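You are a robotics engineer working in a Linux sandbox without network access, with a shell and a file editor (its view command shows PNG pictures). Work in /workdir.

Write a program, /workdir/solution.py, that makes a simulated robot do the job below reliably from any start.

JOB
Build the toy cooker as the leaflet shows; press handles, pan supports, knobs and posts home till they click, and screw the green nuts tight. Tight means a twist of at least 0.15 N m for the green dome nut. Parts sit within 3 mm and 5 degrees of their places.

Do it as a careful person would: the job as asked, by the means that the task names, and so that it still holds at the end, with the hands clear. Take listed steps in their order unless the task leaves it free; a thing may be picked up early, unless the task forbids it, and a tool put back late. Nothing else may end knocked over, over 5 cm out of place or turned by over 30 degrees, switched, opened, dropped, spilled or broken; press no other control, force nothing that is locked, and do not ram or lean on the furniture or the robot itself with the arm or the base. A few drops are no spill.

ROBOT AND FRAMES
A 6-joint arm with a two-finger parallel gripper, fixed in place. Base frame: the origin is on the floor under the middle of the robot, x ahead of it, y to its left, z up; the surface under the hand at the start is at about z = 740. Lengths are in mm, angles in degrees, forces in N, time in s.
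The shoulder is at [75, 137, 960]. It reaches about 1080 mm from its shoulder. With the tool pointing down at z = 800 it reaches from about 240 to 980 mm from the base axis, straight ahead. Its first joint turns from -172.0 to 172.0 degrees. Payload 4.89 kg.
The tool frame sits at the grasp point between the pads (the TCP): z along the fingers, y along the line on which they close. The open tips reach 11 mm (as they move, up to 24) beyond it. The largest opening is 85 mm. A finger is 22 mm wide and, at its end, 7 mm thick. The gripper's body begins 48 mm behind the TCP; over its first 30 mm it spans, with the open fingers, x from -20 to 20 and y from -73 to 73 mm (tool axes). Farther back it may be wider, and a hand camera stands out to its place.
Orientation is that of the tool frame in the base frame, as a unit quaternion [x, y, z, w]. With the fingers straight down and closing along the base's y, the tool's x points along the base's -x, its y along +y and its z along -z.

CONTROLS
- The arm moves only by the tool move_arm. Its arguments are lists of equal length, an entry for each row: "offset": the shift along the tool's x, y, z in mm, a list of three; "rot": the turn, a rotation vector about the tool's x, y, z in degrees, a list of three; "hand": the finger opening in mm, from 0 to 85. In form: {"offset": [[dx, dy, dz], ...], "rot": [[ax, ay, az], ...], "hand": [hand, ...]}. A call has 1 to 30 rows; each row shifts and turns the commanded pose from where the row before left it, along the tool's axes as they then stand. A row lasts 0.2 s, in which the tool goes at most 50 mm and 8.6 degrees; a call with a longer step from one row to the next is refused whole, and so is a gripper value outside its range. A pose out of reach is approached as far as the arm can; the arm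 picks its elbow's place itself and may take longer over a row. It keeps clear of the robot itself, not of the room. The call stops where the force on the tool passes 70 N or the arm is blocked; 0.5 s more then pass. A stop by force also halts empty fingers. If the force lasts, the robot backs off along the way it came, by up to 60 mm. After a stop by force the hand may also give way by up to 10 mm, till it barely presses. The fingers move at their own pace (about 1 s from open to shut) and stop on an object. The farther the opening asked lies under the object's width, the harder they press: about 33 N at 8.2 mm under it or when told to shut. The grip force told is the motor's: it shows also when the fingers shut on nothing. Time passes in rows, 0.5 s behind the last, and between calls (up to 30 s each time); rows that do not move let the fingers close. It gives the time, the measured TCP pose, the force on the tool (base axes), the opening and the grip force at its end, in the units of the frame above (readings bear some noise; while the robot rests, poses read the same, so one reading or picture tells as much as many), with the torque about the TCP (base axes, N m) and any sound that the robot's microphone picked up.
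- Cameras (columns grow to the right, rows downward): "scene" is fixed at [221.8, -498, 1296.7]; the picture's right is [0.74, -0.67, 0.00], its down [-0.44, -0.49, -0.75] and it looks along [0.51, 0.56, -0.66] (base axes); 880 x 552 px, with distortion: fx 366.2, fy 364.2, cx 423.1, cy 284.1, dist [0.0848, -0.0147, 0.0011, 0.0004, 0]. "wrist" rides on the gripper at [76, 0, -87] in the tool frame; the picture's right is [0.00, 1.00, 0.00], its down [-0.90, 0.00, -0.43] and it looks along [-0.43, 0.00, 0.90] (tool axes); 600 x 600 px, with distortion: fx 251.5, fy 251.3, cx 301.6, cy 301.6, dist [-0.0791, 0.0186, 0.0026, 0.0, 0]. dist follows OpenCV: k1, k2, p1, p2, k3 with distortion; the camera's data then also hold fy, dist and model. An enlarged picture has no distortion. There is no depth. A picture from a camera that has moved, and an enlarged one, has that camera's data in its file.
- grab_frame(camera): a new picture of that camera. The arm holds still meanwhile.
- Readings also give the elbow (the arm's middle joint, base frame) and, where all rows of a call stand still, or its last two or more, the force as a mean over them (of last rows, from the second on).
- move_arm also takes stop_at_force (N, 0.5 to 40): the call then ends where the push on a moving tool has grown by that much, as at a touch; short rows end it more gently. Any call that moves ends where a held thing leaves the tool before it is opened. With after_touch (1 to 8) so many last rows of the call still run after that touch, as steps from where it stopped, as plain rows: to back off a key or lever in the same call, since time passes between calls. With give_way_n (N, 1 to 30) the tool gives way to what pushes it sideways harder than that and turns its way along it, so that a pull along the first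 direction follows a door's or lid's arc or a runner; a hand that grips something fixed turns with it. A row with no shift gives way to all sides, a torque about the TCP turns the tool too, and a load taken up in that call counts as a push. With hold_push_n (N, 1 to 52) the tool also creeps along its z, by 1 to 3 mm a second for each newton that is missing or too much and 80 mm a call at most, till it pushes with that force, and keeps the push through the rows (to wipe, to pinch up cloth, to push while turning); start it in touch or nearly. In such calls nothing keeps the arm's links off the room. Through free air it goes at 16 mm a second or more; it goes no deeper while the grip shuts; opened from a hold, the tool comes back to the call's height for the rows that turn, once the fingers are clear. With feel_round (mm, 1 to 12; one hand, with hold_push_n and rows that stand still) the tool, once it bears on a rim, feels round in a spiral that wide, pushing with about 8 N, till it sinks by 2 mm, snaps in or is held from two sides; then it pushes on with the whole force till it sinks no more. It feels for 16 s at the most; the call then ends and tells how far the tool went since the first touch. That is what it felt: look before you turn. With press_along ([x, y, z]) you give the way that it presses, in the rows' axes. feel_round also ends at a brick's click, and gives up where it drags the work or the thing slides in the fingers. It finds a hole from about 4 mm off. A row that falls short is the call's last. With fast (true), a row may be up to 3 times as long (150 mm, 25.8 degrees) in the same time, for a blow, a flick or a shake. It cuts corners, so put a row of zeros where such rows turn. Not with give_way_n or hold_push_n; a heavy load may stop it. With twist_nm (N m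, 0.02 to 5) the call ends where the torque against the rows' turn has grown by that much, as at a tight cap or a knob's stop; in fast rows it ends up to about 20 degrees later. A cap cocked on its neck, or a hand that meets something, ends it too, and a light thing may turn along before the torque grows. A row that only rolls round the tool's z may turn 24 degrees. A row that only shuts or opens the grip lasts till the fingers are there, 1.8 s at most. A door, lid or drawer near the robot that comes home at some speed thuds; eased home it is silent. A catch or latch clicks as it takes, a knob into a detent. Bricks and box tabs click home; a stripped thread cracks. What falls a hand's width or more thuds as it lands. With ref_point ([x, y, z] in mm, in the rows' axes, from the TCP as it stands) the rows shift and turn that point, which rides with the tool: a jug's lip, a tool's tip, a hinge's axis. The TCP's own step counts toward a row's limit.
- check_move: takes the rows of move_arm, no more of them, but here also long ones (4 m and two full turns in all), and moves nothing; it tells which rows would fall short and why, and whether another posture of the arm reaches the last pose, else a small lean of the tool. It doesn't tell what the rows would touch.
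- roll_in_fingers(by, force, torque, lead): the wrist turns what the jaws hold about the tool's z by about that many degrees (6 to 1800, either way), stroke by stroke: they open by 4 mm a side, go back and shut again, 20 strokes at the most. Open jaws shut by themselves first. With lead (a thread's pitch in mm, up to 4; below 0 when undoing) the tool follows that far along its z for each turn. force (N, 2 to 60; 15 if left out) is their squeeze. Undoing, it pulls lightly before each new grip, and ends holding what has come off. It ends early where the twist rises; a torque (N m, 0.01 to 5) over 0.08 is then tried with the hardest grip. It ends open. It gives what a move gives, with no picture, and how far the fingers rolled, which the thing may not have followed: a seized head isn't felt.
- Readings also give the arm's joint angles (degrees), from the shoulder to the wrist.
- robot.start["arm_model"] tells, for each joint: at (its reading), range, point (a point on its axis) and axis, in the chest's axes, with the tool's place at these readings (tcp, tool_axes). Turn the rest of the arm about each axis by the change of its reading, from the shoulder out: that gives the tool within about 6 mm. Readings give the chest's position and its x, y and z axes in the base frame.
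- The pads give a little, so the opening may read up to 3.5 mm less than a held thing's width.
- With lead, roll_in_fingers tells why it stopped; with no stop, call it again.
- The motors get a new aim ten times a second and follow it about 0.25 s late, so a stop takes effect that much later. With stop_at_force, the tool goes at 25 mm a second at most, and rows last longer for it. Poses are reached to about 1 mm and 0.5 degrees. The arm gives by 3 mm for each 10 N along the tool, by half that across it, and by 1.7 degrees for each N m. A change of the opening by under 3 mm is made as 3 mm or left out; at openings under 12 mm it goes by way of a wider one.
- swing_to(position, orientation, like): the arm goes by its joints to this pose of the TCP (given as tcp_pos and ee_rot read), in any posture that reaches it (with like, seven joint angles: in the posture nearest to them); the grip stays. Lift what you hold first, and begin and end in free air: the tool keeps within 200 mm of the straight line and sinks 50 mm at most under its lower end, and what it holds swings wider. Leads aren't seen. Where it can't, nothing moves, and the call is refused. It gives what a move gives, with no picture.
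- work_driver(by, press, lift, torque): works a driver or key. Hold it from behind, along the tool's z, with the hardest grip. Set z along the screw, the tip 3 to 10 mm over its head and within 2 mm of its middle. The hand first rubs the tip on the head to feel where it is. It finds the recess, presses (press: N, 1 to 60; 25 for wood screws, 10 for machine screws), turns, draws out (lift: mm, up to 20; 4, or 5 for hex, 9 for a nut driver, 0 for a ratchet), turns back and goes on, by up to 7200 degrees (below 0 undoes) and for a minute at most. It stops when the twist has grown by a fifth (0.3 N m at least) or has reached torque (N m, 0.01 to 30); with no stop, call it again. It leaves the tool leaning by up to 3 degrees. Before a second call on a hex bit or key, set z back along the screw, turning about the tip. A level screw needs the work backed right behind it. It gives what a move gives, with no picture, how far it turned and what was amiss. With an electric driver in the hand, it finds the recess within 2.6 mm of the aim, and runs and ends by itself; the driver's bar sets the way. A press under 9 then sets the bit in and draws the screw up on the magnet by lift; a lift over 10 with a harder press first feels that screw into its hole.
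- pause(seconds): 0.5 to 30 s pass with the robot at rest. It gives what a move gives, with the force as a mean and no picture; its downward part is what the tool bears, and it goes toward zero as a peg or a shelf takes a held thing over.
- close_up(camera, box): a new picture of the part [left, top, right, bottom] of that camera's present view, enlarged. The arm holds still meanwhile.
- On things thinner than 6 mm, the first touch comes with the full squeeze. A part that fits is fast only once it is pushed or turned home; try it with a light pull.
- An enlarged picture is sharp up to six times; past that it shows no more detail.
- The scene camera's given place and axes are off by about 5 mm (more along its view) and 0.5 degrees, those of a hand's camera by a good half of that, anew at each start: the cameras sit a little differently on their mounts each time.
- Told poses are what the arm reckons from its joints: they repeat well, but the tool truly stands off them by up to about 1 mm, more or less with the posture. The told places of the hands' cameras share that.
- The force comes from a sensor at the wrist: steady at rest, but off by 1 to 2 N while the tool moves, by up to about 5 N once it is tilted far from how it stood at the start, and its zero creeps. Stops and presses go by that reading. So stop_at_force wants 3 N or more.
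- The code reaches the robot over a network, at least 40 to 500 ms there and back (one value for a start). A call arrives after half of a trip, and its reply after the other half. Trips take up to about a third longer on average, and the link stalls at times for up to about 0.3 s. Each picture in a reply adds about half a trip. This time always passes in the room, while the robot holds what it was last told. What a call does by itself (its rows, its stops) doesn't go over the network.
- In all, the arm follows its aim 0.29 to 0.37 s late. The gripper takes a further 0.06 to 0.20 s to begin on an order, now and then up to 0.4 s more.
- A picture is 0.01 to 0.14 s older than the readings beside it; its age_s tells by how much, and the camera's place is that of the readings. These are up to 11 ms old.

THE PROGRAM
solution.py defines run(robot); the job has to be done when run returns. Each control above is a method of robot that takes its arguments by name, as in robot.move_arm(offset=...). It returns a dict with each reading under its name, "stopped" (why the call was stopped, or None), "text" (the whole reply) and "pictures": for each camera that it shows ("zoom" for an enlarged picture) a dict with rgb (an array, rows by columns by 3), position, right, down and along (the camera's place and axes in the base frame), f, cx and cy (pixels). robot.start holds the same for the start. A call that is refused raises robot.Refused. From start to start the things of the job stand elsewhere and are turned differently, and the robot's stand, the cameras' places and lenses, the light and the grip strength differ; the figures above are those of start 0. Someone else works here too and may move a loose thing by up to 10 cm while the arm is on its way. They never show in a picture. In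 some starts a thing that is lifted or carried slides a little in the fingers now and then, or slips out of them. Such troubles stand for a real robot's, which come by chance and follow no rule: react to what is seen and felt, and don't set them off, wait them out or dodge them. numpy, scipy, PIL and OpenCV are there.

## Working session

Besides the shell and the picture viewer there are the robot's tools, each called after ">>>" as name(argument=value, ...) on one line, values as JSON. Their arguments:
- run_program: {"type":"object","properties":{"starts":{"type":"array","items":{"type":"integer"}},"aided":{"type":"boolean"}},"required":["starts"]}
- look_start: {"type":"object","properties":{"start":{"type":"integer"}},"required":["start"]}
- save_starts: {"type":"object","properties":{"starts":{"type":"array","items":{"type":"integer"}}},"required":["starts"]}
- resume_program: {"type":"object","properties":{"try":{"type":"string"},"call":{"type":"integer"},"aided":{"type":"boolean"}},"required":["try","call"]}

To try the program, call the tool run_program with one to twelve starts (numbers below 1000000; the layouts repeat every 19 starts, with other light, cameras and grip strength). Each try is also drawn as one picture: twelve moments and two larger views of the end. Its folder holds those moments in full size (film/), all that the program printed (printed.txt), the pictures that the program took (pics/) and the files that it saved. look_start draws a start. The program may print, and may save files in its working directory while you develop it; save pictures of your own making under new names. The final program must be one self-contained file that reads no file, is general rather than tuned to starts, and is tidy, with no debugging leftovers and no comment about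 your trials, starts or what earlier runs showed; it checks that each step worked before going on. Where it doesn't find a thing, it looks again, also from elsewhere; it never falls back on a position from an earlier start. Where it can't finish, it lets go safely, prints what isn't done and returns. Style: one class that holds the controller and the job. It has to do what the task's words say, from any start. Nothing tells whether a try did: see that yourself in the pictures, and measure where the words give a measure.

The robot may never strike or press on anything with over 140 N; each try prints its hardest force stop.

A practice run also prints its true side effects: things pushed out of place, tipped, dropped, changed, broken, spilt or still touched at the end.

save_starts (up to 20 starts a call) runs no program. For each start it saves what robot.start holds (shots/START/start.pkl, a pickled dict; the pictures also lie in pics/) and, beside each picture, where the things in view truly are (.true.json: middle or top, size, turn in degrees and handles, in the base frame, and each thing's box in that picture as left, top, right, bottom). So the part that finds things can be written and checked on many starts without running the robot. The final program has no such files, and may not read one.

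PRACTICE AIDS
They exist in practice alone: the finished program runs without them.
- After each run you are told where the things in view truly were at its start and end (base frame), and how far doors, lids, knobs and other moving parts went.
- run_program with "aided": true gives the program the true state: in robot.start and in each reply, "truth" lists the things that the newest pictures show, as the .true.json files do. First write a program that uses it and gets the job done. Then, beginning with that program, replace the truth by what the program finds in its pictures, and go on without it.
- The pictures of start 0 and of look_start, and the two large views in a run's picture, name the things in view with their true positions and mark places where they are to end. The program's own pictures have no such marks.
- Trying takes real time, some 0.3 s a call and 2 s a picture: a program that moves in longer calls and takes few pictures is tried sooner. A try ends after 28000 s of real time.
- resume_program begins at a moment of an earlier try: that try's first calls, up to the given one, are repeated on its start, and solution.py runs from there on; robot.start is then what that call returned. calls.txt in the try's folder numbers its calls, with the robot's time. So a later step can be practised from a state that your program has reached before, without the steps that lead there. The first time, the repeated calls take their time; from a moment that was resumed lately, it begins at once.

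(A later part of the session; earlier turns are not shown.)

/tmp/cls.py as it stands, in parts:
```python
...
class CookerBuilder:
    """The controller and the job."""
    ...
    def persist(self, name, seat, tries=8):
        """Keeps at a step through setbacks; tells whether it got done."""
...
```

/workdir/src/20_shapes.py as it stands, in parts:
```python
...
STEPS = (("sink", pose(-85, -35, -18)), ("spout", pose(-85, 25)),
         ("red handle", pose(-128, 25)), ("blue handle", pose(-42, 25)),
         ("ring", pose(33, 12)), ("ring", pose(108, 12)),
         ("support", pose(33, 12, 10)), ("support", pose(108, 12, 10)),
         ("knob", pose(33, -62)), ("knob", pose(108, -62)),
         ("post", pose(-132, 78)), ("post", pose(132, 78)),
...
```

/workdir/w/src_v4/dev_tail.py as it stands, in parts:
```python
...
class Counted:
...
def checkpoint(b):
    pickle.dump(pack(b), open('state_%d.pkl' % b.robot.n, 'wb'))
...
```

View /workdir/w/a.png

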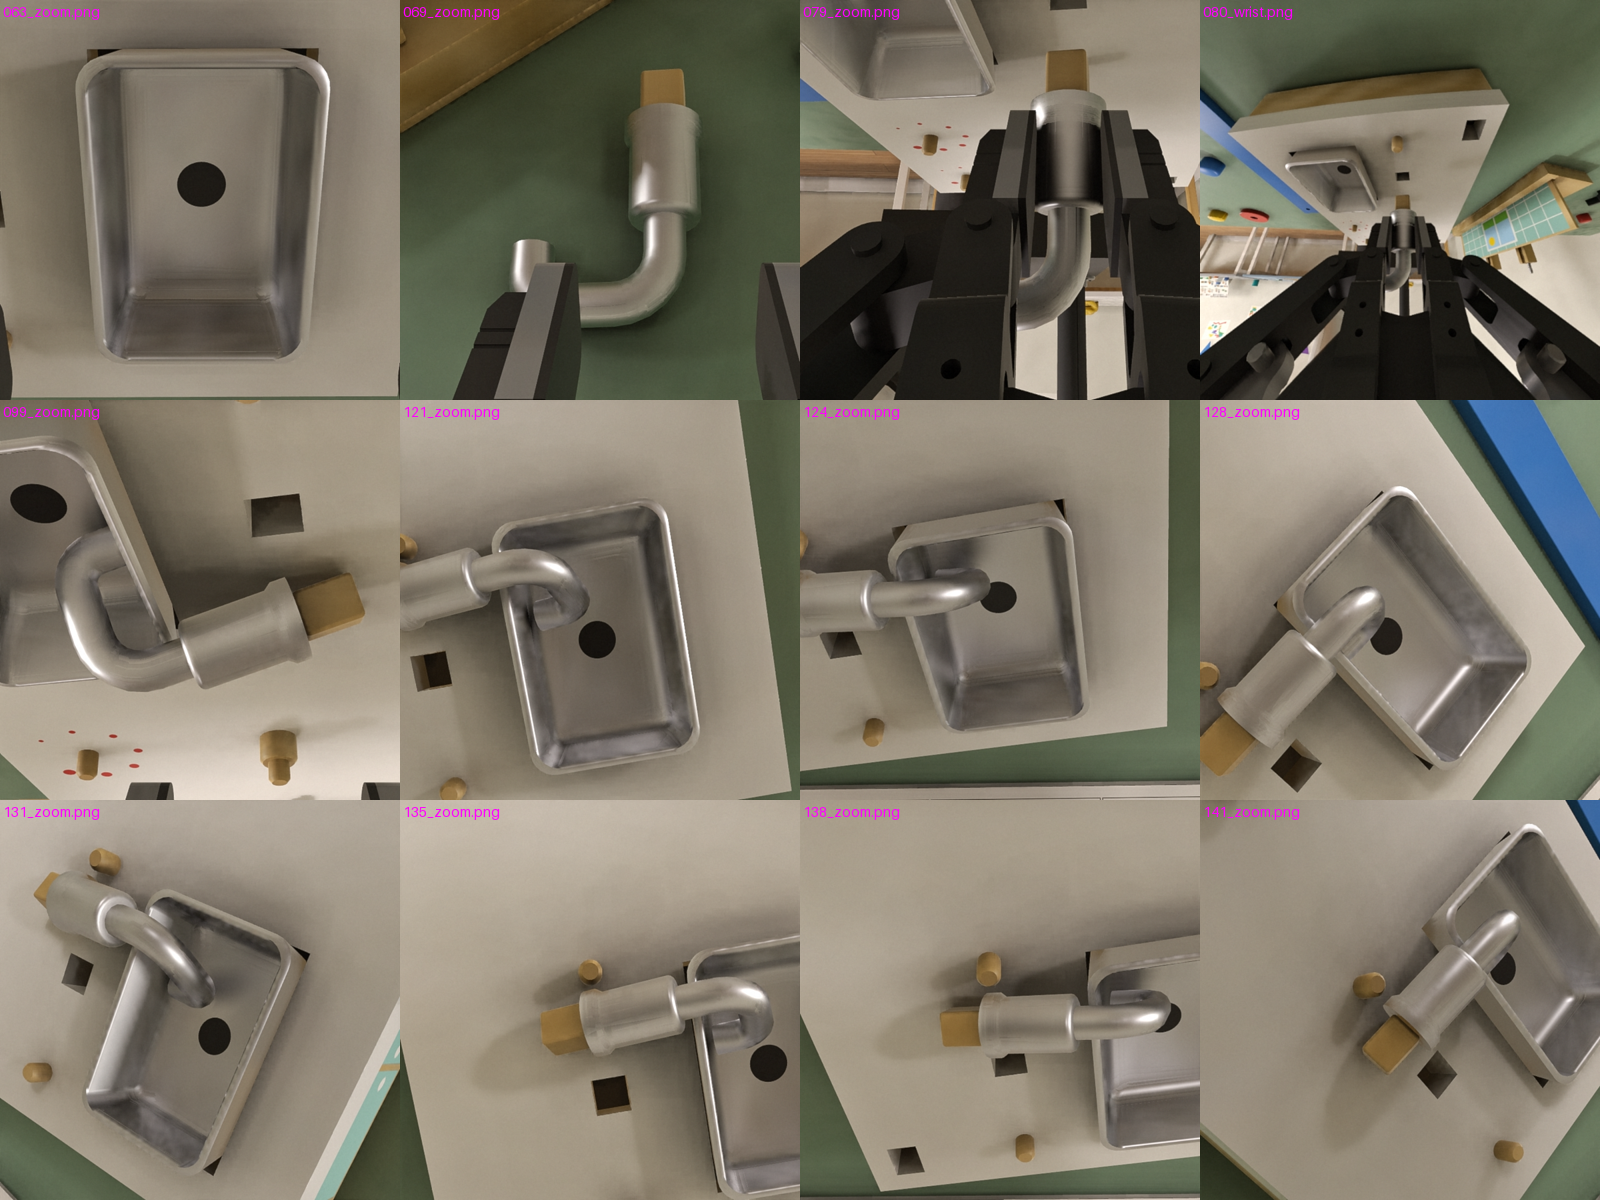

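```bash
cd /workdir; cat src/dev_run.py; cat > src/dev_two.py <<'E'

def run(robot):
    b = CookerBuilder(Counted(robot))
    for step in STEPS[:2]:
        b.debug("=====", step[0])
        if not b.persist(*step, tries=1 + (step[0] == "sink")): break
        b.checkpoint()
E
w/build.sh src/dev_two.py; sed -n 108,240p src/20_shapes.py; cat src/60_plan.py
```

```text
def run(robot):
    b = CookerBuilder(Counted(robot))
    b.build()
    print('end at', b.now['time'], 'cpu', round(time.process_time()))
2082 solution.py
    return SimpleNamespace(pose=pose(at, yaw=yaw) @ T, approach=pose(at, yaw=yaw + skew) @ T,
                           width=width, ajar=min(max(span + 14, 24), 85), lean=lean, skew=skew,
                           turn=turn * side, cost=cost)


LEANS = (0, -12, 12, -21, 21, -28, 28, -34, 34, -42, 42)
ANY_YAW = range(0, 360, 15)


def grips(width, floor, yaws=(0, 180), leans=LEANS, at=0.0, ahead=0.0, cost=0.0, skews=(0,), tilts=(0,)):
    """All grips of these sorts; the more a grip leans, the more it costs."""
    return [grip(width, floor, yaw, lean, at, ahead, cost + abs(lean) / 2 + abs(skew) / 3, skew, tilt=tilt)
            for lean, yaw, skew, tilt in itertools.product(leans, yaws, skews, tilts)]


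def tipping(width, reach, yaws=(0,), floor=2.0):
    """Grips for turning a thing over by a right angle. The fingers point, up to reach, toward the
    side that is to go down, and lean the other way when it is down."""
    found = []
    for side, lean, cost in ((1, 45, 0), (1, 52, 1), (-1, 45, 1), (-1, 36, 2), (1, 58, 3)):
        ahead = 22 * np.cos(np.radians(lean)) - reach - 11 * (1 - lean / 45)
        found += [grip(width, floor, yaw + 90 * (side + 1), side * lean, 0, side * ahead, cost, turn=90)
                  for yaw in yaws]
    return found


def toppling(width, floor, yaws, turn):
    """Grips for turning a thing so far past its edge that it sinks onto its other face."""
    return [grip(width, floor, yaw, lean, turn=turn) for lean in (-48, 61) for yaw in yaws]


def cramped(holds):
    """The same grips for tight places: less open, off the thing's middle and higher up."""
    found = []
    for hold, ahead, up in itertools.product(holds, (0, -6, 6), (0, 6)):
        level = np.cross(hold.pose[:3, 1], UP)
        T = shifted(hold.pose, ahead * level + up * UP)
        if not hold.skew:
            found.append(SimpleNamespace(**dict(vars(hold), pose=T, approach=T, ajar=hold.width + 8,
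                                                cost=hold.cost / 3 + abs(ahead) / 2 + up / 2)))
    return found


def lying(T, holds=(), tips=(), spares=()):
    """A way in which a thing rests, with the grips for it. If it has to be turned over before it
    can go to its seat, tips are the grips for that. Spares only serve to get it into the open."""
    return SimpleNamespace(pose=T, holds=holds, tips=tips, spares=spares)


def round_rests(radius, height, flat=True):
    """Upright, on its side and, if it has a flat top, upside down."""
    width = 2 * radius
    rests = [lying(np.eye(4), grips(width, 3, ANY_YAW)),
             lying(pose(z=radius, pitch=-90), grips(width, radius - 8, at=-6, skews=(0, -15, 15)),
                   tipping(width, -2, floor=max(radius - 15, 2)),
                   grips(height, radius - 9, (90, 270), at=-height / 2))]
    if flat:
        rests.append(lying(pose(z=height, roll=180), rests[0].holds,
                           tipping(width, radius - 2, ANY_YAW)))
    return rests


def kind(shape, paint, turn, rests=(lying(np.eye(4)),), entry=0.0, clicks=False, count=1, flip=0.0):
    """turn: the smallest turn that leaves it looking the same (0 if round); entry: how far over
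    its seat it first meets it; flip: its height, if it is the same upside down."""
    corners = np.concatenate([s.corners for s in shape])
    twins = [pose(yaw=yaw) for yaw in range(0, 360, turn or 2)]
    twins += [T @ pose(z=flip, roll=180) for T in twins if flip]
    return SimpleNamespace(shape=shape, paint=paint, turn=turn, rests=rests, entry=entry,
                           clicks=clicks, count=count, twins=np.array(twins), corners=corners,
                           middle=(corners.min(0) + corners.max(0)) / 2, span=np.ptp(corners, axis=0).max(),
                           radius=np.linalg.norm(corners, axis=1).max() + 10)


HANDLE = lathe([(11.9, 0), (11.9, 15), (11.1, 17.2), (9, 18)])
DOME = [(12.9, 0)] + [(12.9 * np.cos(a), 12 + 13.5 * np.sin(a)) for a in np.linspace(0, 1.5, 7)]
SPOUT_GRIPS = (tipping(18.6, -5) + grips(18.6, 2, at=-16, cost=8, skews=(0, -15, 15))
               + grips(20, 2, at=-6, cost=9, skews=(-28, 28, -42, 42))
               + grips(20, 5.5, at=-10, cost=11, skews=(-12, 12, -24, 24, -36, 36), tilts=(-12, 12)))
SUPPORT_GRIPS = (grips(30, 3, range(45, 360, 90), (0,)) + grips(57.6, 2.5, range(0, 360, 90), cost=6)
                 + grips(21.4, 7, range(45, 360, 90), (-34, 34, -40, 40), cost=12))
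ARM_GRIPS = [g for yaw in range(0, 360, 90) for ahead in (-27, 27)
             for g in grips(5.6, 3, (yaw,), ahead=ahead, cost=10)]
RAIL_GRIPS = (grips(34, 2, ahead=-20)
              + [g for x in (-115, -70, 70, 115) for g in grips(34, 2, at=x, cost=abs(x) / 10)])
KINDS = {
    "body": kind(body_shape(), "white", 360, [lying(pose(z=60))]),
    "leaflet": kind(solids("white", carry(pose(pitch=-64), box(0, 297, -210, 210, 0, 0)), mark=1),
                    "white", 360),
    "block": kind(solids("wood", slab(270, 90, 0, 20))
                  + solids("hole", slab(13.8, 13.8, 20, 20, 90, -25), mark=1), "wood", 360),
    "rail": kind(solids("blue", slab(300, 34, 0, 10)) + through(3.6, 10, -132) + through(3.6, 10, 132),
                 "blue", 180, [lying(np.eye(4), RAIL_GRIPS), lying(pose(0, 5, 17, roll=90))],
                 entry=18, flip=10),
    "ring": kind(solids("red", lathe([(28, 0), (28, 9.2), (27.2, 10)])) + through(7.6, 10),
                 "red", 0, round_rests(28, 10, False), entry=18.5, count=2, flip=10),
    "sink": kind(solids("steel", np.r_[rounded(84.6, 57.8, 8.5, 32), rounded(84.6, 57.8, 8.5, 30),
                                       rounded(74.5, 52, 8, 0)])
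                 + solids("steel", rounded(84.6, 57.8, 8.5, 32), mark=1) + bore(7.2, 5, 1)
                 + solids("steel", rounded(78, 53, 8, 0.5), mark=-1), "steel", 180,
                 [lying(np.eye(4), grips(57.8, 22, skews=(0, -15, 15))),
                  lying(pose(z=32, roll=180), grips(57.8, 2), toppling(57.8, 2, (0, 180), 119))], entry=18),
    "support": kind(solids("dark", lathe([(10.7, 0), (10.7, 11.5)]), slab(57.6, 5.6, 1, 12.8),
                           slab(5.6, 57.6, 1, 12.8)) + bore(4.3, 0, -1), "dark", 90,
                    [lying(np.eye(4), SUPPORT_GRIPS, spares=ARM_GRIPS),
                     lying(pose(z=13.4, roll=180), SUPPORT_GRIPS,
                           toppling(57.6, 2, range(0, 360, 90), 112), ARM_GRIPS)],
                    entry=8.5, clicks=True, count=2),
    "spout": kind(spout_shape(), "steel", 360,
                  [lying(pose(z=10.9, pitch=-3, roll=5.5 * side) @ pose(roll=90 * (side - 1))
                         @ pose(pitch=-90), SPOUT_GRIPS) for side in (1, -1)], entry=15),
    "knob": kind(solids("yellow", lathe([(15, 0), (15, 15.5), (12.7, 18)])) + bore(4.3, 0, -1),
                 "yellow", 0, round_rests(14.8, 18), entry=10, clicks=True, count=2),
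    "red handle": kind(solids("red", HANDLE) + bore(4.3, 0, -1), "red", 0, round_rests(12, 18),
                       entry=10, clicks=True),
    "blue handle": kind(solids("blue", HANDLE) + bore(4.3, 0, -1), "blue", 0, round_rests(12, 18),
                        entry=10, clicks=True),
    "nut": kind(solids("green", lathe(DOME)) + bore(3.3, 0, -1), "green", 0, round_rests(13, 25.5, False),
                entry=8, count=2),
    "post": kind(solids("wood", slab(22, 6.6, 0, 90, y=-6.6), slab(22, 6.6, 0, 90, y=6.6),
                        slab(12, 8, 0, 90), slab(16, 12, -15, 0))
                 + solids("stud", lathe([(3, 90), (3, 108), (2, 109)])), "wood", 180,
                 [lying(np.eye(4), grips(20, 56))]
                 + [lying(pose(z=21 - width / 2, pitch=-90) @ pose(yaw=yaw),
                          tipping(width, -40) + grips(width, 3, at=-45, cost=8, skews=(0, -15, 15)))
                    for width, yaw in ((20, 0), (22, 90))], entry=15, clicks=True, count=2),
    "panel": kind(solids("wood", slab(250, 5, 0, 88)), "wood", 180,
                  [lying(np.eye(4), grips(5, 60, ahead=-20)), lying(pose(0, 44, 2.5, roll=90))],
                  entry=90, flip=88),
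}

# The leaflet's steps: each part and its seat, from the middle of the body's top (x to the
# cooker's right, y to its back).

    # --------------------------------------------------------------------------------- planning

    def lookout(self, thing, T):
        """The pose back from a grip at which the finger tips are clear over the thing."""
        top = carry(thing.pose, self.part_cloud(thing.name))[:, 2].max()
        return T @ pose(z=-max(55, (top + 40 - T[2, 3]) / max(-T[2, 2], 0.4)))

    def room_along(self, poses, opening, ignore=()):
        """The least room that the hand has at these poses."""
        room = np.inf
        for T in poses:
            if room > 0:
                room = min(room, self.clearance(T, opening, ignore, close=True))
        return room

    def room_to_take(self, thing, hold, ignore=()):
        """The room for the hand on its way to a grip and as it lifts the thing."""
        T = self.footing(thing) @ hold.approach
        way = T, self.lookout(thing, T), shifted(T, 30 * UP)
        room = self.room_along(way, hold.ajar, [thing, *ignore])
        if room > 0 and hold.skew:
            own = self.gap(carry(T, self.hand_cloud(hold.ajar)), thing).min()
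            room = room if own > 3 else min(room, own)
        return room

    def best_seat(self, name, seat, load, ajar, ignore=()):
        """Of the turns that give the same seat, the one with most room for the hand, which
        bears the part at the pose load; and that room."""
        what, body = KINDS[name], self.find("body")
        best, best_room, best_score = None, -np.inf, -np.inf
        for yaw in range(0, 360, what.turn or 15):
            place = seat @ pose(yaw=yaw)
            T = body.pose @ place @ inverse(load)
            room = self.room_along((T, shifted(T, (what.entry + 25) * UP), T @ pose(z=-28)), ajar, ignore)
            if room > 0:
                score = min(room, 15) - abs(self.joints_for(T)[5]) / 60
                if score > best_score:
                    best, best_room, best_score = place, room, score
        return best, best_room

    def seat_grips(self, thing, rest, seat, need, dearest):
        """The grips with which a part, when it rests so, can be brought to its seat."""
        rooms, good = {}, []
        for hold in () if rest.tips else rest.holds:
            if hold.cost > dearest or hold.skew or (thing.name == "nut" and hold.lean):
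                continue
            key = (hold.width, hold.lean, hold.cost if KINDS[thing.name].turn < 180 else id(hold))
            if key not in rooms:
                load = inverse(hold.pose) @ rest.pose
                rooms[key] = self.best_seat(thing.name, seat, load, hold.ajar, [thing])[1]
            if rooms[key] >= need:
                good.append(hold)
        return good

    def best_grip(self, thing, holds, need, ignore=()):
        """Of these grips, the plainest and roomiest that the thing's place allows, or None."""
        best, best_score = None, -np.inf
        for hold in sorted(holds, key=lambda h: h.cost):
            if 13 - hold.cost <= best_score:
                break
            room = self.room_to_take(thing, hold, ignore)
            if room >= need:
                T = self.footing(thing) @ hold.approach
                tried = sum(np.linalg.norm((T - S)[:3, 3]) + 60 * np.linalg.norm((T - S)[:3, 2])
                            + 60 * np.linalg.norm(np.cross(T[:3, 1], S[:3, 1])) < 20 for S in self.blocked)
                score = (min(room, 24) / 4 + 0.7 * min(room, 10) - hold.cost
                         - abs(self.joints_for(T)[5]) / 200 - 20 * tried)
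                if score > best_score:
                    best, best_score = hold, score
        return best

    def layby(self, thing, hold, serving):
        """A pose on the free table into which a grip can lay a thing, and in which it can be taken
        in one of the grips that serving gives for its new rest."""
        name, load = thing.name, inverse(hold.pose) @ thing.rest.pose
        turned = hold.pose @ pose(pitch=-hold.turn) @ load
        corners = carry(turned, KINDS[name].corners)
        stance = shifted(turned, -np.r_[corners[:, :2].mean(0), corners[:, 2].min()])
        holds = serving(self.thing(name, stance).rest)
        x, y = np.meshgrid(np.arange(350, 900, 25.0), np.arange(-700, 700, 25.0))
        spots = np.c_[x.ravel(), y.ravel(), np.full(x.size, self.table_z + 5)]
        reach = np.linalg.norm((spots - self.shoulder)[:, :2], axis=1)
        spots = spots[self.on_table(spots, 70) & (reach > 420) & (reach < 830)]
        worth = (self.distance(spots, [thing]).clip(max=70)
                 - np.linalg.norm(spots - thing.pose[:3, 3], axis=1) / 30)
        yaws = yaw_of(self.footing(thing)) + hold.skew + np.array(sorted(range(-180, 180, 20), key=abs))
        topples = abs(hold.turn) > 90
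        for _ in range(16 if holds else 0):
            spot = spots[worth.argmax()]
            worth[np.linalg.norm(spots - spot, axis=1) < 70] = -np.inf
            for yaw in yaws:
                T = pose(*spot[:2], self.table_z, yaw) @ stance
                cloud, tool = carry(T, self.part_cloud(name)), T @ inverse(load)
                if (self.on_table(cloud, 30 + 50 * topples).all()
                        and self.distance(cloud, [thing]).min() > 20 + 25 * topples
                        and self.room_along((tool, tool @ pose(z=-60), shifted(tool, 30 * UP)),
                                            hold.ajar, [thing]) > 10
                        and (topples or self.best_grip(self.thing(name, T), holds, 12, [thing]))):
                    return T
        return None

    def plan(self, thing, seat):
        """A grip for a part, and where to lay it down first if no grip serves both its place
        and its seat; None if there is no way."""
        name, rest = thing.name, thing.rest
        standing = name in ("post", "panel") and rest is KINDS[name].rests[0]
        for need, dearest, tight in ((5.0, 5, False), (3.0, 25, False), (3.0, 25, True)):
            def serving(rest):
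                return rest.tips or self.seat_grips(thing, rest, seat, need / 2, dearest)

            ways = [cramped([*rest.holds, *rest.spares])] if tight else [serving(rest), rest.holds]
            for holds in ways[:not tight] if standing else ways:
                hold = self.best_grip(thing, holds, need)
                if hold and holds is ways[0] and not (tight or rest.tips):
                    return SimpleNamespace(thing=thing, hold=hold, layby=None)
                layby = self.layby(thing, hold, serving) if hold else None
                if layby is not None:
                    return SimpleNamespace(thing=thing, hold=hold, layby=layby)
        return None

    def stroke(self, thing):
        """A stroke of the shut fingers that brings a thing into the open or tips it off its edge:
        where it begins, behind the thing or else on its top, and its shift."""
        what, ignore = KINDS[thing.name], [thing, thing.host]
        cloud = carry(thing.pose, np.r_[self.cloud(what.shape, 4), what.corners])
        middle, tight, strokes = cloud.mean(0), min(self.distance(cloud, ignore).min(), 0) - 3, []
        for way in lathe([(1, 0)], sides=72):
            rooms = [self.distance(cloud + far * way, ignore).min() for far in (12, 30, 55)]
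            if min(rooms) < tight or not self.on_table(middle + 55 * way, 30):
                continue
            worth = (min(rooms[2], 40) + 20 * abs(way @ thing.pose[:3, 2])
                     - np.linalg.norm(middle + 55 * way - self.table.pose[:3, 3]) / 10)
            for aside in (0, -4, 4, -8, 8, -12, 12, -16, 16):
                origin = middle + aside * np.cross(UP, way)
                lane = cloud[abs((cloud - origin) @ np.cross(UP, way)) < 9]
                if len(lane):
                    along, top = (lane - origin) @ way, lane[:, 2].max()
                    for ahead, z, bonus in ((along.min() - 16, max(top - 8, cloud[:, 2].min() + 6.5), 25),
                                            (along[lane[:, 2] > top - 1.5].max(), top, 0)):
                        tips = np.r_[(origin + ahead * way)[:2], z + finger_tip(0)]
                        strokes.append((worth + bonus - abs(aside), tips, (45 + bonus) * way))
        for _, tips, shift in sorted(strokes, key=lambda stroke: -stroke[0])[:400]:
            heading, ways = np.degrees(np.arctan2(shift[1], shift[0])), (0 * UP, shift, shift / 2, 40 * UP)
            poses = [pose(*tips, heading + yaw) @ DOWN for yaw in range(0, 360, 45)]
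            rooms = [self.room_along([shifted(T, way) for way in ways], 0, ignore) for T in poses]
            if max(rooms) > 2:
                return poses[np.argmax(np.minimum(rooms, 20))], shift
        raise Setback(f"no way to get at the {thing.name}")
```

>>> run_program(starts=[152,147,149])

```text
start 152: the program ran to its end; ended at 145 s after 63 calls; force stops 0; side effects: none; picture: runs/047_start152/film.png
truly, at the start (base frame, mm): toy cooker body middle [676.0, -77.0, 779.0], turned -170.0 degrees; toy sink middle [742.0, 265.0, 756.0], turned -180.0 degrees; toy spout middle [518.0, -406.0, 748.0], turned -18.0 degrees; toy hob ring middle [527.0, 235.0, 745.0], turned -129.0 degrees; toy hob ring middle [874.0, 402.0, 745.0], turned 128.0 degrees; tiled back panel middle [604.0, -285.0, 788.0], turned -8.0 degrees; blue top rail middle [713.0, 104.0, 745.0], turned 8.0 degrees; red tap handle middle [583.0, -537.0, 749.0], turned 152.0 degrees; blue tap handle middle [704.0, 177.0, 749.0], turned 171.0 degrees; toy pan support middle [674.0, -479.0, 746.0], turned -21.0 degrees; toy cooker knob middle [827.0, 324.0, 749.0], turned 18.0 degrees; grooved post middle [597.0, -334.0, 807.0], turned -98.0 degrees; green dome nut middle [608.0, -425.0, 752.0], turned -90.0 degrees; toy pan support middle [771.0, -544.0, 746.0], turned -129.0 degrees; toy cooker knob middle [529.0, 319.0, 749.0], turned -115.0 degrees; grooved post middle [508.0, -321.0, 807.0], turned -98.0 degrees
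truly, at the end (base frame, mm): toy cooker body middle [676.0, -77.0, 779.0], turned -170.0 degrees; toy sink middle [754.0, -27.0, 798.0], turned -170.0 degrees; toy spout middle [761.0, -72.0, 822.0], turned -170.0 degrees; toy hob ring middle [527.0, 235.0, 745.0], turned -129.0 degrees; tiled back panel middle [604.0, -285.0, 788.0], turned -8.0 degrees; blue top rail middle [713.0, 104.0, 745.0], turned 8.0 degrees; red tap handle middle [583.0, -537.0, 749.0], turned 152.0 degrees; blue tap handle middle [704.0, 177.0, 749.0], turned 171.0 degrees; toy pan support middle [674.0, -479.0, 746.0], turned -21.0 degrees; toy cooker knob middle [827.0, 324.0, 749.0], turned 18.0 degrees; grooved post middle [597.0, -334.0, 807.0], turned -98.0 degrees; green dome nut middle [608.0, -425.0, 752.0], turned -90.0 degrees; toy pan support middle [771.0, -544.0, 746.0], turned -129.0 degrees; toy cooker knob middle [529.0, 319.0, 749.0], turned -115.0 degrees; grooved post middle [508.0, -321.0, 807.0], turned -98.0 degrees; green dome nut middle [836.0, -361.0, 752.0], turned 162.0 degrees

start 147: the program ran to its end; ended at 357 s after 132 calls; force stops 0; side effects: none; picture: runs/047_start147/film.png
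truly, at the start (base frame, mm): toy cooker body middle [730.0, 60.0, 779.0], turned -87.0 degrees; toy sink middle [754.0, 354.0, 756.0], turned -4.0 degrees; toy spout middle [946.0, -306.0, 748.0], turned 78.0 degrees; toy hob ring middle [576.0, 540.0, 745.0], turned 173.0 degrees; toy hob ring middle [595.0, 345.0, 745.0], turned 35.0 degrees; tiled back panel middle [687.0, -147.0, 788.0], turned -5.0 degrees; blue top rail middle [688.0, 270.0, 745.0], turned 1.0 degrees; red tap handle middle [627.0, -267.0, 749.0], turned 44.0 degrees; blue tap handle middle [850.0, 378.0, 749.0], turned -169.0 degrees; toy pan support middle [699.0, -393.0, 746.0], turned -100.0 degrees; toy cooker knob middle [496.0, 249.0, 749.0], turned -109.0 degrees; grooved post middle [682.0, -197.0, 807.0], turned -95.0 degrees; green dome nut middle [708.0, -295.0, 752.0], turned -19.0 degrees; toy pan support middle [479.0, -176.0, 746.0], turned -156.0 degrees; toy cooker knob middle [496.0, 347.0, 749.0], turned -91.0 degrees; grooved post middle [592.0, -189.0, 807.0], turned -95.0 degrees
truly, at the end (base frame, mm): toy cooker body middle [731.0, 60.0, 779.0], turned -87.0 degrees; toy sink middle [691.0, 142.0, 798.0], turned -87.0 degrees; toy spout middle [736.0, 145.0, 822.0], turned -88.0 degrees; toy hob ring middle [576.0, 540.0, 745.0], turned 173.0 degrees; toy hob ring middle [595.0, 345.0, 745.0], turned 35.0 degrees; tiled back panel middle [687.0, -147.0, 788.0], turned -5.0 degrees; blue top rail middle [688.0, 270.0, 745.0], turned 1.0 degrees; red tap handle middle [627.0, -267.0, 749.0], turned 44.0 degrees; blue tap handle middle [850.0, 378.0, 749.0], turned -169.0 degrees; toy pan support middle [699.0, -393.0, 746.0], turned -100.0 degrees; toy cooker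 knob middle [496.0, 249.0, 749.0], turned -109.0 degrees; grooved post middle [682.0, -197.0, 807.0], turned -95.0 degrees; green dome nut middle [708.0, -295.0, 752.0], turned -19.0 degrees; toy pan support middle [479.0, -176.0, 746.0], turned -156.0 degrees; toy cooker knob middle [496.0, 347.0, 749.0], turned -91.0 degrees; grooved post middle [592.0, -189.0, 807.0], turned -95.0 degrees
Setback at the sink: the sink did not come between the fingers as meant

start 149: the program ran to its end; ended at 203 s after 94 calls; force stops 0; side effects: none; picture: runs/047_start149/film.png
truly, at the start (base frame, mm): toy cooker body middle [753.0, 16.0, 779.0], turned 12.0 degrees; toy sink middle [887.0, 337.0, 756.0], turned -113.0 degrees; toy spout middle [1058.0, -238.0, 748.0], turned -117.0 degrees; toy hob ring middle [621.0, 446.0, 745.0], turned -161.0 degrees; toy hob ring middle [716.0, 294.0, 745.0], turned 6.0 degrees; tiled back panel middle [813.0, -184.0, 788.0], turned -5.0 degrees; blue top rail middle [712.0, 209.0, 745.0], turned -173.0 degrees; red tap handle middle [887.0, -335.0, 749.0], turned 37.0 degrees; blue tap handle middle [940.0, 427.0, 749.0], turned 37.0 degrees; toy pan support middle [815.0, -352.0, 746.0], turned 93.0 degrees; toy cooker knob middle [571.0, 348.0, 749.0], turned -80.0 degrees; grooved post middle [809.0, -234.0, 807.0], turned -95.0 degrees; green dome nut middle [847.0, -541.0, 752.0], turned -119.0 degrees; toy pan support middle [689.0, -362.0, 746.0], turned 176.0 degrees; toy cooker knob middle [625.0, 324.0, 749.0], turned 129.0 degrees; grooved post middle [720.0, -227.0, 807.0], turned -95.0 degrees
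truly, at the end (base frame, mm): toy cooker body middle [753.0, 16.0, 779.0], turned 12.0 degrees; toy sink middle [677.0, -35.0, 798.0], turned -168.0 degrees; toy spout middle [668.0, 9.0, 822.0], turned 12.0 degrees; toy hob ring middle [621.0, 446.0, 745.0], turned -161.0 degrees; toy hob ring middle [716.0, 294.0, 745.0], turned 6.0 degrees; tiled back panel middle [813.0, -184.0, 788.0], turned -5.0 degrees; blue top rail middle [712.0, 209.0, 745.0], turned -173.0 degrees; blue tap handle middle [940.0, 427.0, 749.0], turned 37.0 degrees; toy pan support middle [815.0, -352.0, 746.0], turned 93.0 degrees; toy cooker knob middle [571.0, 348.0, 749.0], turned -80.0 degrees; grooved post middle [809.0, -234.0, 807.0], turned -95.0 degrees; toy cooker knob middle [625.0, 324.0, 749.0], turned 129.0 degrees; grooved post middle [720.0, -227.0, 807.0], turned -95.0 degrees; green dome nut middle [606.0, -142.0, 752.0], turned 158.0 degrees; parts block middle [811.0, -209.0, 750.0], turned -95.0 degrees
```

```bash
cd /workdir; cat > w/t_spout.py <<'E'
import re,glob,sys,numpy as np
for run in sorted(sum((glob.glob('runs/'+p) for p in sys.argv[1:]),[])):
    try: L=open(run+'/log.txt').read().split('\n')
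    except: continue
    on=False; out=[]
    for l in L:
        if '=====' in l:
            if on and out: break
            on='spout' in l
        if not on: continue
        m=re.match(r'\[(\d+) \d+\] (down|pushed|felt) off \[(.*?)\]',l)
        if m: out.append(m.group(2)[0]+'%.1f'%float(m.group(3).split()[2]))
        m=re.match(r'\[(\d+) \d+\] grip spout lean (\S+) skew (\S+)',l)
        if m: out.append('G%s/%s'%m.group(2,3))
        if 'SETBACK' in l: out.append('!'+l.split('spout')[-1][:14])
        m=re.match(r'\[(\d+) \d+\] load spout \[(.*?)\] (\S+)',l)
    print(run[5:].replace('_start','/'),' '.join(out))
E
python3 w/t_spout.py '029_*' '033_*' '021_*' '018_*' '047_*'; grep -n "spout" runs/047_start152/log.txt | cut -c1-200; grep -A14 "===== spout" runs/047_start152/log.txt | tail -4 | cut -c1-200; sed -n 72,106p src/20_shapes.py
cat > solution.py <<'E'
import numpy as np
from PIL import Image
def run(robot):
    r=robot.start
    print(r['tcp_pos'],r['ee_rot'],r['wrist_force'],r['grip_width'],r['stopped'])
    w=robot.grab_frame(camera='wrist'); s=robot.grab_frame(camera='scene')
    robot.close_up(camera='wrist',box=[220,200,380,360])
    for t in w['truth']+s['truth']:
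        if t['name'] in('toy spout','toy cooker body','toy sink'): print(t)
E
```

```text
018/22 G0/0 G45/0.0 d-0.5
018/24 G45/0.0 d16.0 p16.0 f-0.3
018/25 G0/0 G45/0.0 d-0.6
018/26 G-36/0.0 G-45/0.0 d16.1 p3.1
018/28 G45/0.0 d-0.8
018/29 G0/0 G45/0.0 d13.2 p-1.1
018/30 ! is not where  G0/0 G45/0.0 d-1.0
018/31 G0/0 G-36/0.0 d11.3 p11.1 f-3.6
018/32 G0/0 G-45/0.0 d9.4 p6.3 f-2.9
018/33 G-12/0 G45/0.0 d-1.1
018/34 G0/0 G-36/0.0 d11.2 p8.7 f-3.5
018/35 ![54 129] SETBA ![75 179] SETBA ![107 265] SETB ![128 315] SETB ![149 365] SETB ![181 450] SETB ![202 500] SETB ![223 549] SETB
021/76 G58/0.0 d-0.7
021/77 G0/0 G45/0.0 d15.0 p5.9 f-2.2
021/78 G45/0.0 d0.2
021/80 G0/0 G45/0.0 d15.7 p15.7 f-0.8
021/84 G-21/-12 G45/0.0 d14.9 p3.4
021/87 G0/0 G-36/0.0 d13.7 p-0.7
021/90 G-12/0 G-36/0.0 d-0.1
021/92 G28/12 G45/0.0 d15.6 p15.5 f11.2 ! did not go in d16.4 p16.3 f14.3 ! did not go in G45/0.0 d15.6 p15.5 f9.3 ! did not go in d15.7 p15.7 f13.2 ! did not go in
029/101 G0/0 G-36/0.0 d14.6 p14.4 d14.7 p14.0 d15.3 p15.3 d-0.7
029/102 G0/0 G-45/0.0 d-2.4
029/103 G-21/-12 G45/0.0 d15.1 p12.6 d0.1
029/104 G45/0.0 d14.6 p0.1
029/105 G0/0 G45/0.0 d14.3 p-0.3
029/106 G0/0 G-36/0.0 d14.1 p14.0 d14.2 p10.9 f-0.5
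029/107 G0/0 G-36/0.0 d-0.8
029/108 G0/0 G-45/0.0 d13.3 p-1.3
029/109 G-12/0 G45/0.0 d14.1 p-0.5
029/110 G0/0 G45/0.0 d-0.5
029/111 G28/12 G45/0.0 d-0.5
029/112 G45/0.0 d15.8 p15.8 d14.3 p-1.5
033/123 G45/0.0 d13.9 p-0.7
033/124 G0/0 G45/0.0 d14.0 p-0.6
033/125 G0/0 G-36/0.0 d14.2 p13.9 d13.7 p13.6 d14.1 p14.1 d13.9 p6.9 f-0.9
033/126 G0/0 G-36/0.0 d13.8 p11.9 d14.1 p14.3 d15.0 p13.9 d13.7 p4.8 f-1.5
033/127 G0/0 G-45/0.0 d-0.6
033/128 G-12/0 G45/0.0 d14.3 p-0.6
033/129 G0/0 G45/0.0 d14.8 p11.3 d-0.5
033/130 G28/12 G45/0.0 d14.5 p14.3 d-0.3
033/131 G45/0.0 d13.9 p-0.2
033/132 G-12/-12 G-36/0.0 d13.4 p14.1 d14.5 p14.5 d12.8 p8.8 f-3.1
033/133 G58/0.0 d-1.1
033/134 G0/0 G45/0.0 d-0.1
047/147 G-12/0 G-36/0.0 d13.4 p13.2 d13.4 p13.1 d14.8 p14.8 d13.0 p5.1 f-2.2
047/149 G28/12 G45/0.0 d15.4 p15.1 d14.9 p2.9
047/152 G58/0.0 d-0.8
16:[26 49] spout [0.82, 0.51, 0.48] [([545.0, -405.0], -23, 1.55), ([476.0, -391.0], 1, 0.87)]
32:[44 98] ===== spout
33:[48 114] look spout [ 0.08 -0.11 -0.    0.    0.    0.17] share 0.65 105 269
34:[52 123] grip spout lean 58 skew 0.0 off [-0.35 -0.   -0.08] width 18.7 force 35.3 [-0.1, 0.1, -0.7]
35:[56 133] load spout [-0.   0.5 -0.3 -0.1 -0.1  0.7] 0.71 75 161
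36:[56 133] load spout [-0.1  0.5 -0.2 -0.1 -0.1  0.6] 0.7 73 159
37:[56 133] load spout [ 2.6  0.4 -1.4 -0.2 -1.4  0.8] 0.75 83 147
38:[56 133] load spout [-2.2  0.6 -1.6  0.5 10.5  0.2] 0.66 62 164
43:[63 145] sits spout [0.88 0.53 1.12] share 0.92 284 328
[59 138] above off [-0.07  0.14 18.72 -0.11 -0.06  0.13] F [0.6, 1.0, 1.8] M [-0.1, -0.08, 0.06] w 18.7 clicks 0 
[60 141] down off [ 0.41  0.54 -0.78  0.28 -0.12  0.01] F [0.5, 0.1, 2.2] M [0.08, -0.11, -0.01] w 18.7 clicks 0 stopped in row 10: the force o
[60 141] pressed off [ 0.41  0.54 -0.78  0.28 -0.12  0.01] F [0.5, 0.1, 2.2] M [0.08, -0.11, -0.01] w 18.7 clicks 0 stopped in row 10: the force o
[63 145] sits spout [0.88 0.53 1.12] share 0.92 284 328
    return (solids("white", slab(300, 190, -18, 0), mark=1) + solids("hole", *holes, mark=1)
            + solids("red", *dots, mark=1) + PEGS)


def finger_tip(opening):
    """How far the finger tips reach beyond the TCP."""
    return 11.0 + 0.935 * (np.sqrt(57.15 ** 2 - (opening / 2 - 4.9) ** 2) - 43.04)


def hand_shape(opening):
    """Fingers, links and palm, which the hand camera sees, then the housings behind them."""
    tip, half = finger_tip(opening), opening / 2
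    pad = np.r_[box(-11, 11, half, half + 7, tip, tip),
                box(-11, 11, half, half + 13, tip - 20, tip - 38)]
    links = np.r_[box(-14, 14, half + 4, half + 22, tip - 38, tip - 38),
                  box(-20, 20, half + 2, half + 32, tip - 54, tip - 62),
                  box(-20, 20, 10, 45 + 0.65 * half, -75, -75)]
    return solids("dark", pad, pad * [1, -1, 1], links, links * [1, -1, 1],
                  box(-20, 20, -40, 40, -48, -78), lathe([(40, -78), (40, -200)], sides=12),
                  box(-62, 62, -20, 20, -85, -135),
                  carry(pose(76, 0, -87, pitch=-25.5), box(-18, 18, -20, 20, -32, 0)))


# ------------------------------------------------------------------------------- grips and parts

def grip(width, floor, yaw, lean=0.0, at=0.0, ahead=0.0, cost=0.0, skew=0.0, turn=0.0, tilt=0.0):
    """A way to hold a thing that lies on a level face. The tool leans about the line on which the
    fingers close, with the pads' lowest corner at the height floor, at a place along the thing's
    x and so far ahead of it. If the fingers come askew (approach), they swing the thing into line
    (pose) as they close. turn is how far the thing is turned over before it is laid down. A thing
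    that is round about its x also lets the tool tilt about that."""
    side = np.sign(lean)
    T = (pose(z=width / 2, roll=tilt)
         @ pose(ahead + side * 11 * (1 - abs(lean) / 45), 0, floor - width / 2, pitch=180 + lean)
         @ pose(11 * side, 0, -finger_tip(width - 2)))
```

>>> resume_program(try="046_start152", call=70, aided=true)

```text
start 152: the program ran to its end; ended at 159 s after 3 calls; force stops 0; side effects: tc tap is still touched; picture: runs/048_start152/film.png
truly, at the start (base frame, mm): toy cooker body middle [676.0, -77.0, 779.0], turned -170.0 degrees; toy sink middle [742.0, 265.0, 756.0], turned -180.0 degrees; toy spout middle [518.0, -406.0, 748.0], turned -18.0 degrees; toy hob ring middle [527.0, 235.0, 745.0], turned -129.0 degrees; toy hob ring middle [874.0, 402.0, 745.0], turned 128.0 degrees; tiled back panel middle [604.0, -285.0, 788.0], turned -8.0 degrees; blue top rail middle [713.0, 104.0, 745.0], turned 8.0 degrees; red tap handle middle [583.0, -537.0, 749.0], turned 152.0 degrees; blue tap handle middle [704.0, 177.0, 749.0], turned 171.0 degrees; toy pan support middle [674.0, -479.0, 746.0], turned -21.0 degrees; toy cooker knob middle [827.0, 324.0, 749.0], turned 18.0 degrees; grooved post middle [597.0, -334.0, 807.0], turned -98.0 degrees; green dome nut middle [608.0, -425.0, 752.0], turned -90.0 degrees; toy pan support middle [771.0, -544.0, 746.0], turned -129.0 degrees; toy cooker knob middle [529.0, 319.0, 749.0], turned -115.0 degrees; grooved post middle [508.0, -321.0, 807.0], turned -98.0 degrees
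truly, at the end (base frame, mm): toy cooker body middle [676.0, -77.0, 779.0], turned -170.0 degrees; toy sink middle [753.0, -28.0, 798.0], turned -170.0 degrees; toy spout middle [760.0, -72.0, 841.0], turned -167.0 degrees; toy hob ring middle [527.0, 235.0, 745.0], turned -129.0 degrees; toy hob ring middle [874.0, 402.0, 745.0], turned 128.0 degrees; tiled back panel middle [604.0, -285.0, 788.0], turned -8.0 degrees; blue top rail middle [713.0, 104.0, 745.0], turned 8.0 degrees; red tap handle middle [583.0, -537.0, 749.0], turned 152.0 degrees; blue tap handle middle [704.0, 177.0, 749.0], turned 171.0 degrees; toy pan support middle [674.0, -479.0, 746.0], turned -21.0 degrees; toy cooker knob middle [827.0, 324.0, 749.0], turned 18.0 degrees; grooved post middle [597.0, -334.0, 807.0], turned -98.0 degrees; green dome nut middle [608.0, -425.0, 752.0], turned -90.0 degrees; toy pan support middle [771.0, -544.0, 746.0], turned -129.0 degrees; toy cooker knob middle [529.0, 319.0, 749.0], turned -115.0 degrees; grooved post middle [508.0, -321.0, 807.0], turned -98.0 degrees
[779.3, -85.4, 850.4] [0.953, 0.043, -0.299, 0.019] [0.1, 0.4, 1.7] 18.7 None
{'name': 'toy cooker body', 'centre': [676.0, -77.0, 779.0], 'size': [300.0, 190.0, 78.0], 'yaw': -170.0, 'tilt': 0, 'foot_top_z': [740.0, 818.0]}
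{'name': 'toy sink', 'centre': [753.0, -28.0, 798.0], 'size': [85.0, 58.0, 32.0], 'yaw': -170.0, 'tilt': 0, 'foot_top_z': [782.0, 814.0]}
{'name': 'toy spout', 'centre': [760.0, -72.0, 841.0], 'size': [22.0, 53.0, 75.0], 'yaw': -167.0, 'tilt': 1, 'foot_top_z': [803.0, 879.0]}
{'name': 'toy cooker body', 'centre': [676.0, -77.0, 779.0], 'size': [300.0, 190.0, 78.0], 'yaw': -170.0, 'tilt': 0, 'foot_top_z': [740.0, 818.0]}
{'name': 'toy sink', 'centre': [753.0, -28.0, 798.0], 'size': [85.0, 58.0, 32.0], 'yaw': -170.0, 'tilt': 0, 'foot_top_z': [782.0, 814.0]}
{'name': 'toy spout', 'centre': [760.0, -72.0, 841.0], 'size': [22.0, 53.0, 75.0], 'yaw': -167.0, 'tilt': 1, 'foot_top_z': [803.0, 879.0]}
```

```bash
cd /workdir; cat > solution.py <<'E'
def run(robot):
    r=robot.start
    print(r['tcp_pos'],r['ee_rot'],r['wrist_force'],r['wrist_torque'],r['grip_width'],r['stopped'])
    w=robot.grab_frame(camera='wrist')
    robot.close_up(camera='wrist',box=[220,200,380,360])
    for t in w['truth']:
        if t['name'] in('toy spout',): print(t)
E
sed -n 38,58p src/20_shapes.py; sed -n 170,327p src/30_arm.py
```

```text
def bore(radius, z, mark):
    """The dark mouth of a blind hole."""
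    return solids("hole", lathe([(radius, z)]), mark=mark)


def through(radius, height, x=0.0):
    """Both mouths of a hole through which the ground shows."""
    return (solids("any", lathe([(radius, height)], x), mark=1)
            + solids("any", lathe([(radius, 0)], x), mark=-1))


def spout_shape():
    quarter = np.linspace(0, np.pi / 2, 4)
    path = np.array([(0, 0, 29)]
                    + [(0, -13 * (1 - np.cos(a)), 40 + 13 * np.sin(a)) for a in quarter]
                    + [(0, -26.3 - 8 * np.sin(a), 45 + 8 * np.cos(a)) for a in quarter])
    return (solids("wood", slab(11.5, 11.5, -15, 0))
            + solids("steel", lathe([(10.3, 0), (10.8, 0.5), (10.8, 3), (9.3, 8)]),
                     lathe([(9.3, 1), (9.3, 29), (8.3, 30)]),
                     lathe([(4.9, 36.7), (4.9, 45)], y=-34.3), *tube(path, 5.2)))

                   2 * (housings[:, 2].min() - self.table_z), arm.min())

    # ----------------------------------------------------------------------------------- motion

    def tool(self):
        """The tool's pose as last read."""
        T = pose(*self.now["tcp_pos"])
        T[:3, :3] = Rotation.from_quat(self.now["ee_rot"]).as_matrix()
        return T

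    def call(self, control, **arguments):
        """Uses a control, listens for clicks and notes when the load is lost."""
        self.now = getattr(self.robot, control)(**arguments)
        self.clicks += "snap" in self.now["text"]
        held = self.held
        if held and ("left the tool" in self.now["text"] or not self.gripping(held.hold)):
            self.held, self.aim = None, self.tool()
            self.lost = self.thing(held.name, self.aim @ held.pose)
            raise Setback(f"the {held.name} slipped out of the fingers")
        return self.now

    def gripping(self, hold):
        """Whether the fingers stand as far apart as they should on the load."""
        return self.now["grip_width"] > max(hold.width - 7.5, 1.5)

    def send(self, path, still=2, **options):
        """Goes through the poses of a path, a row each. With options that feel for something, it
        tells whether that stopped it."""
        path = list(path) or [self.aim]
        path += path[-1:] * still
        for first in range(0, len(path), 30):
            batch = path[first:first + 30]
            rows = np.array([untwist(inverse(a) @ b) for a, b in zip([self.aim] + batch, batch)])
            rows = np.round(rows, 5) + 0.0
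            self.call("move_arm", offset=rows[:, :3].tolist(), rot=rows[:, 3:].tolist(),
                      hand=[float(self.opening)] * len(rows), **options)
            self.aim = batch[-1]
            if self.now["stopped"] or "hold_push_n" in options:
                self.aim = self.tool()
            if self.now["stopped"] and not options:
                raise Setback("the arm was stopped")
            if self.now["stopped"] or options and "leant on" in self.now["text"]:
                return True
        return False

    @staticmethod
    def line(A, B, step=40.0):
        """The straight path from A to B, in steps that a row allows."""
        v = untwist(inverse(A) @ B)
        n = int(max(np.linalg.norm(v[:3]) / step, np.linalg.norm(v[3:]) / 7.5)) + 1
        return [A @ twist(v * (i + 1) / n) for i in range(n)]

    def move(self, T, step=40.0, **options):
        return self.send(self.line(self.aim, T, step), **options)

    def arc(self, A, B, step):
        """The path on which the joints turn evenly."""
        qa, qb = self.joints_for(A, slack=12), self.joints_for(B, slack=12)
        if qa is None or qb is None:
            raise Setback("a pose is out of reach")
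        for n in itertools.count(len(self.line(A, B, step))):
            path = [self.frames_at(qa + (qb - qa) * (i + 1) / n)[2] for i in range(n)]
            gaps = np.array([apart(a, b) for a, b in zip([A] + path, path)])
            if gaps[:, 0].max() <= step + 4 and gaps[:, 1].max() <= 8:
                return path

    def raised(self, T, z, pull=0.0):
        """T at the height z, drawn toward the shoulder by pull or as the reach demands."""
        inward = (self.shoulder - T[:3, 3]) * [1, 1, 0]
        for more in range(0, 240, 15):
            S = shifted(T, (z - T[2, 3]) * UP + (pull + more) * inward / np.linalg.norm(inward))
            if self.joints_for(S) is not None:
                break
        return S

    def route(self, A, B, step):
        """A path from A to B over what is in the way. A load is carried low, so that it would not
        fall far; the empty hand goes high."""
        def room(T):
            return self.clearance(T, self.opening, load=True)

        ends = min(room(A), room(B))
        far = np.linalg.norm((A - B)[:2, 3]) > 70
        wanted = 24.0 if far else np.clip(ends - 2, 4, 24)
        lowest = self.table_z + (190 if far and not self.held else 42)
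        points = self.hand_cloud(self.opening)
        if self.held:
            points = np.r_[points, carry(self.held.pose, self.part_cloud(self.held.name))]
        across, best, best_room = [A] + self.arc(A, B, step), None, -np.inf
        for pull in (0, 50, 120):
            heights = []
            for T in across:
                floor = max(min(A[2, 3], B[2, 3]), lowest - (points @ T[2, :3]).min())
                rooms = {}
                for z in floor + np.arange(0, 320, 12):
                    rooms[z] = room(self.raised(T, z, pull))
                    if rooms[z] >= wanted:
                        break
                heights.append(max(rooms, key=rooms.get))
            heights[0], heights[-1] = max(heights[0], A[2, 3]), max(heights[-1], B[2, 3])
            rows = np.arange(len(across))
            slope = 0.9 * step * np.maximum(abs(rows - rows[:, None]) - (3 if far else 1), 0)
            stops = [self.raised(T, z, pull) for T, z in zip(across, (heights - slope).max(1))]
            path = [T for a, b in zip([A] + stops, stops + [B]) if max(apart(a, b)) > 0.01
                    for T in self.line(a, b, 48)]
            least = min(map(room, path), default=ends)
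            if least > best_room:
                best, best_room = path, least
            if least >= min(ends - 3, wanted - 8):
                break
        if best_room < min(ends - 3, 4):
            raise Setback("no free way for the arm")
        return best

    def descend(self, path):
        """Goes down a path slowly, so as to stop at a touch."""
        if self.send(path, still=3, stop_at_force=10):
            self.move(shifted(self.aim, 15 * UP))
            raise Setback("something is in the way")

    def lower(self, T):
        self.descend(self.line(self.aim, T))

    def travel(self, T):
        """Goes to a pose in free air."""
        if apart(self.aim, self.tool())[0] > 2:
            self.aim = self.tool()
        path = self.route(self.aim, T, 30.0 if self.held else 40.0)
        steps = np.diff([S[:3, 3] for S in [self.aim] + path], axis=0)
        steep = -steps[:, 2] > np.linalg.norm(steps[:, :2], axis=1) + 2
        level = len(path) - np.argmin(np.r_[steep[::-1], False])
        if level:
            self.send(path[:level], still=3 * (level == len(path)))
        if level < len(path):
            self.descend(path[level:])

    def trim(self, T, within=0.5, lever=30.0):
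        """Corrects the aim till the tool, and what lies a lever's length from it, reads as being
        where the pose T has it."""
        for _ in range(7):
            miss = untwist(shifted(self.tool(), -T[:3, 3]) @ inverse(shifted(T, -T[:3, 3])))
            swing = lever * np.radians(abs(miss[5]))
            if np.linalg.norm(miss[:3] * [1, 1, 0.3]) + swing / 2 < within and max(abs(miss[3:])) < within:
                break
            error = untwist(inverse(self.tool()) @ T)
            self.move(self.aim @ twist(error * (1.0 if np.linalg.norm(error[:3]) > 1.5 else 0.6)))

    def set_fingers(self, opening):
        """Sets the opening and waits till the fingers have come to rest."""
        self.opening = float(np.clip(opening, 0, 85))
        self.send([], still=3)
        for _ in range(4):
            before = self.now["grip_width"]
            if abs(before - self.opening) < 1.5:
                break
            self.send([], still=1)
            if abs(self.now["grip_width"] - before) < 0.3:
                break
```

>>> resume_program(try="046_start152", call=73, aided=true)

```text
start 152: the program ran to its end; ended at 164 s after 2 calls; force stops 0; side effects: tc tap is still touched; picture: runs/049_start152/film.png
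truly, at the start (base frame, mm): toy cooker body middle [676.0, -77.0, 779.0], turned -170.0 degrees; toy sink middle [742.0, 265.0, 756.0], turned -180.0 degrees; toy spout middle [518.0, -406.0, 748.0], turned -18.0 degrees; toy hob ring middle [527.0, 235.0, 745.0], turned -129.0 degrees; toy hob ring middle [874.0, 402.0, 745.0], turned 128.0 degrees; tiled back panel middle [604.0, -285.0, 788.0], turned -8.0 degrees; blue top rail middle [713.0, 104.0, 745.0], turned 8.0 degrees; red tap handle middle [583.0, -537.0, 749.0], turned 152.0 degrees; blue tap handle middle [704.0, 177.0, 749.0], turned 171.0 degrees; toy pan support middle [674.0, -479.0, 746.0], turned -21.0 degrees; toy cooker knob middle [827.0, 324.0, 749.0], turned 18.0 degrees; grooved post middle [597.0, -334.0, 807.0], turned -98.0 degrees; green dome nut middle [608.0, -425.0, 752.0], turned -90.0 degrees; toy pan support middle [771.0, -544.0, 746.0], turned -129.0 degrees; toy cooker knob middle [529.0, 319.0, 749.0], turned -115.0 degrees; grooved post middle [508.0, -321.0, 807.0], turned -98.0 degrees
truly, at the end (base frame, mm): toy cooker body middle [676.0, -77.0, 779.0], turned -170.0 degrees; toy sink middle [753.0, -28.0, 798.0], turned -170.0 degrees; toy spout middle [760.0, -71.0, 831.0], turned -167.0 degrees; toy hob ring middle [527.0, 235.0, 745.0], turned -129.0 degrees; toy hob ring middle [874.0, 402.0, 745.0], turned 128.0 degrees; tiled back panel middle [604.0, -285.0, 788.0], turned -8.0 degrees; blue top rail middle [713.0, 104.0, 745.0], turned 8.0 degrees; red tap handle middle [583.0, -537.0, 749.0], turned 152.0 degrees; blue tap handle middle [704.0, 177.0, 749.0], turned 171.0 degrees; toy pan support middle [674.0, -479.0, 746.0], turned -21.0 degrees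; toy cooker knob middle [827.0, 324.0, 749.0], turned 18.0 degrees; grooved post middle [597.0, -334.0, 807.0], turned -98.0 degrees; green dome nut middle [608.0, -425.0, 752.0], turned -90.0 degrees; toy pan support middle [771.0, -544.0, 746.0], turned -129.0 degrees; toy cooker knob middle [529.0, 319.0, 749.0], turned -115.0 degrees; grooved post middle [508.0, -321.0, 807.0], turned -98.0 degrees
[779.3, -84.8, 840.0] [0.953, 0.043, -0.299, 0.019] [0.7, 0.9, 1.1] [-0.04, 0.0, 0.04] 18.7 None
{'name': 'toy spout', 'centre': [760.0, -71.0, 831.0], 'size': [22.0, 53.0, 75.0], 'yaw': -167.0, 'tilt': 1, 'foot_top_z': [793.0, 869.0]}
```

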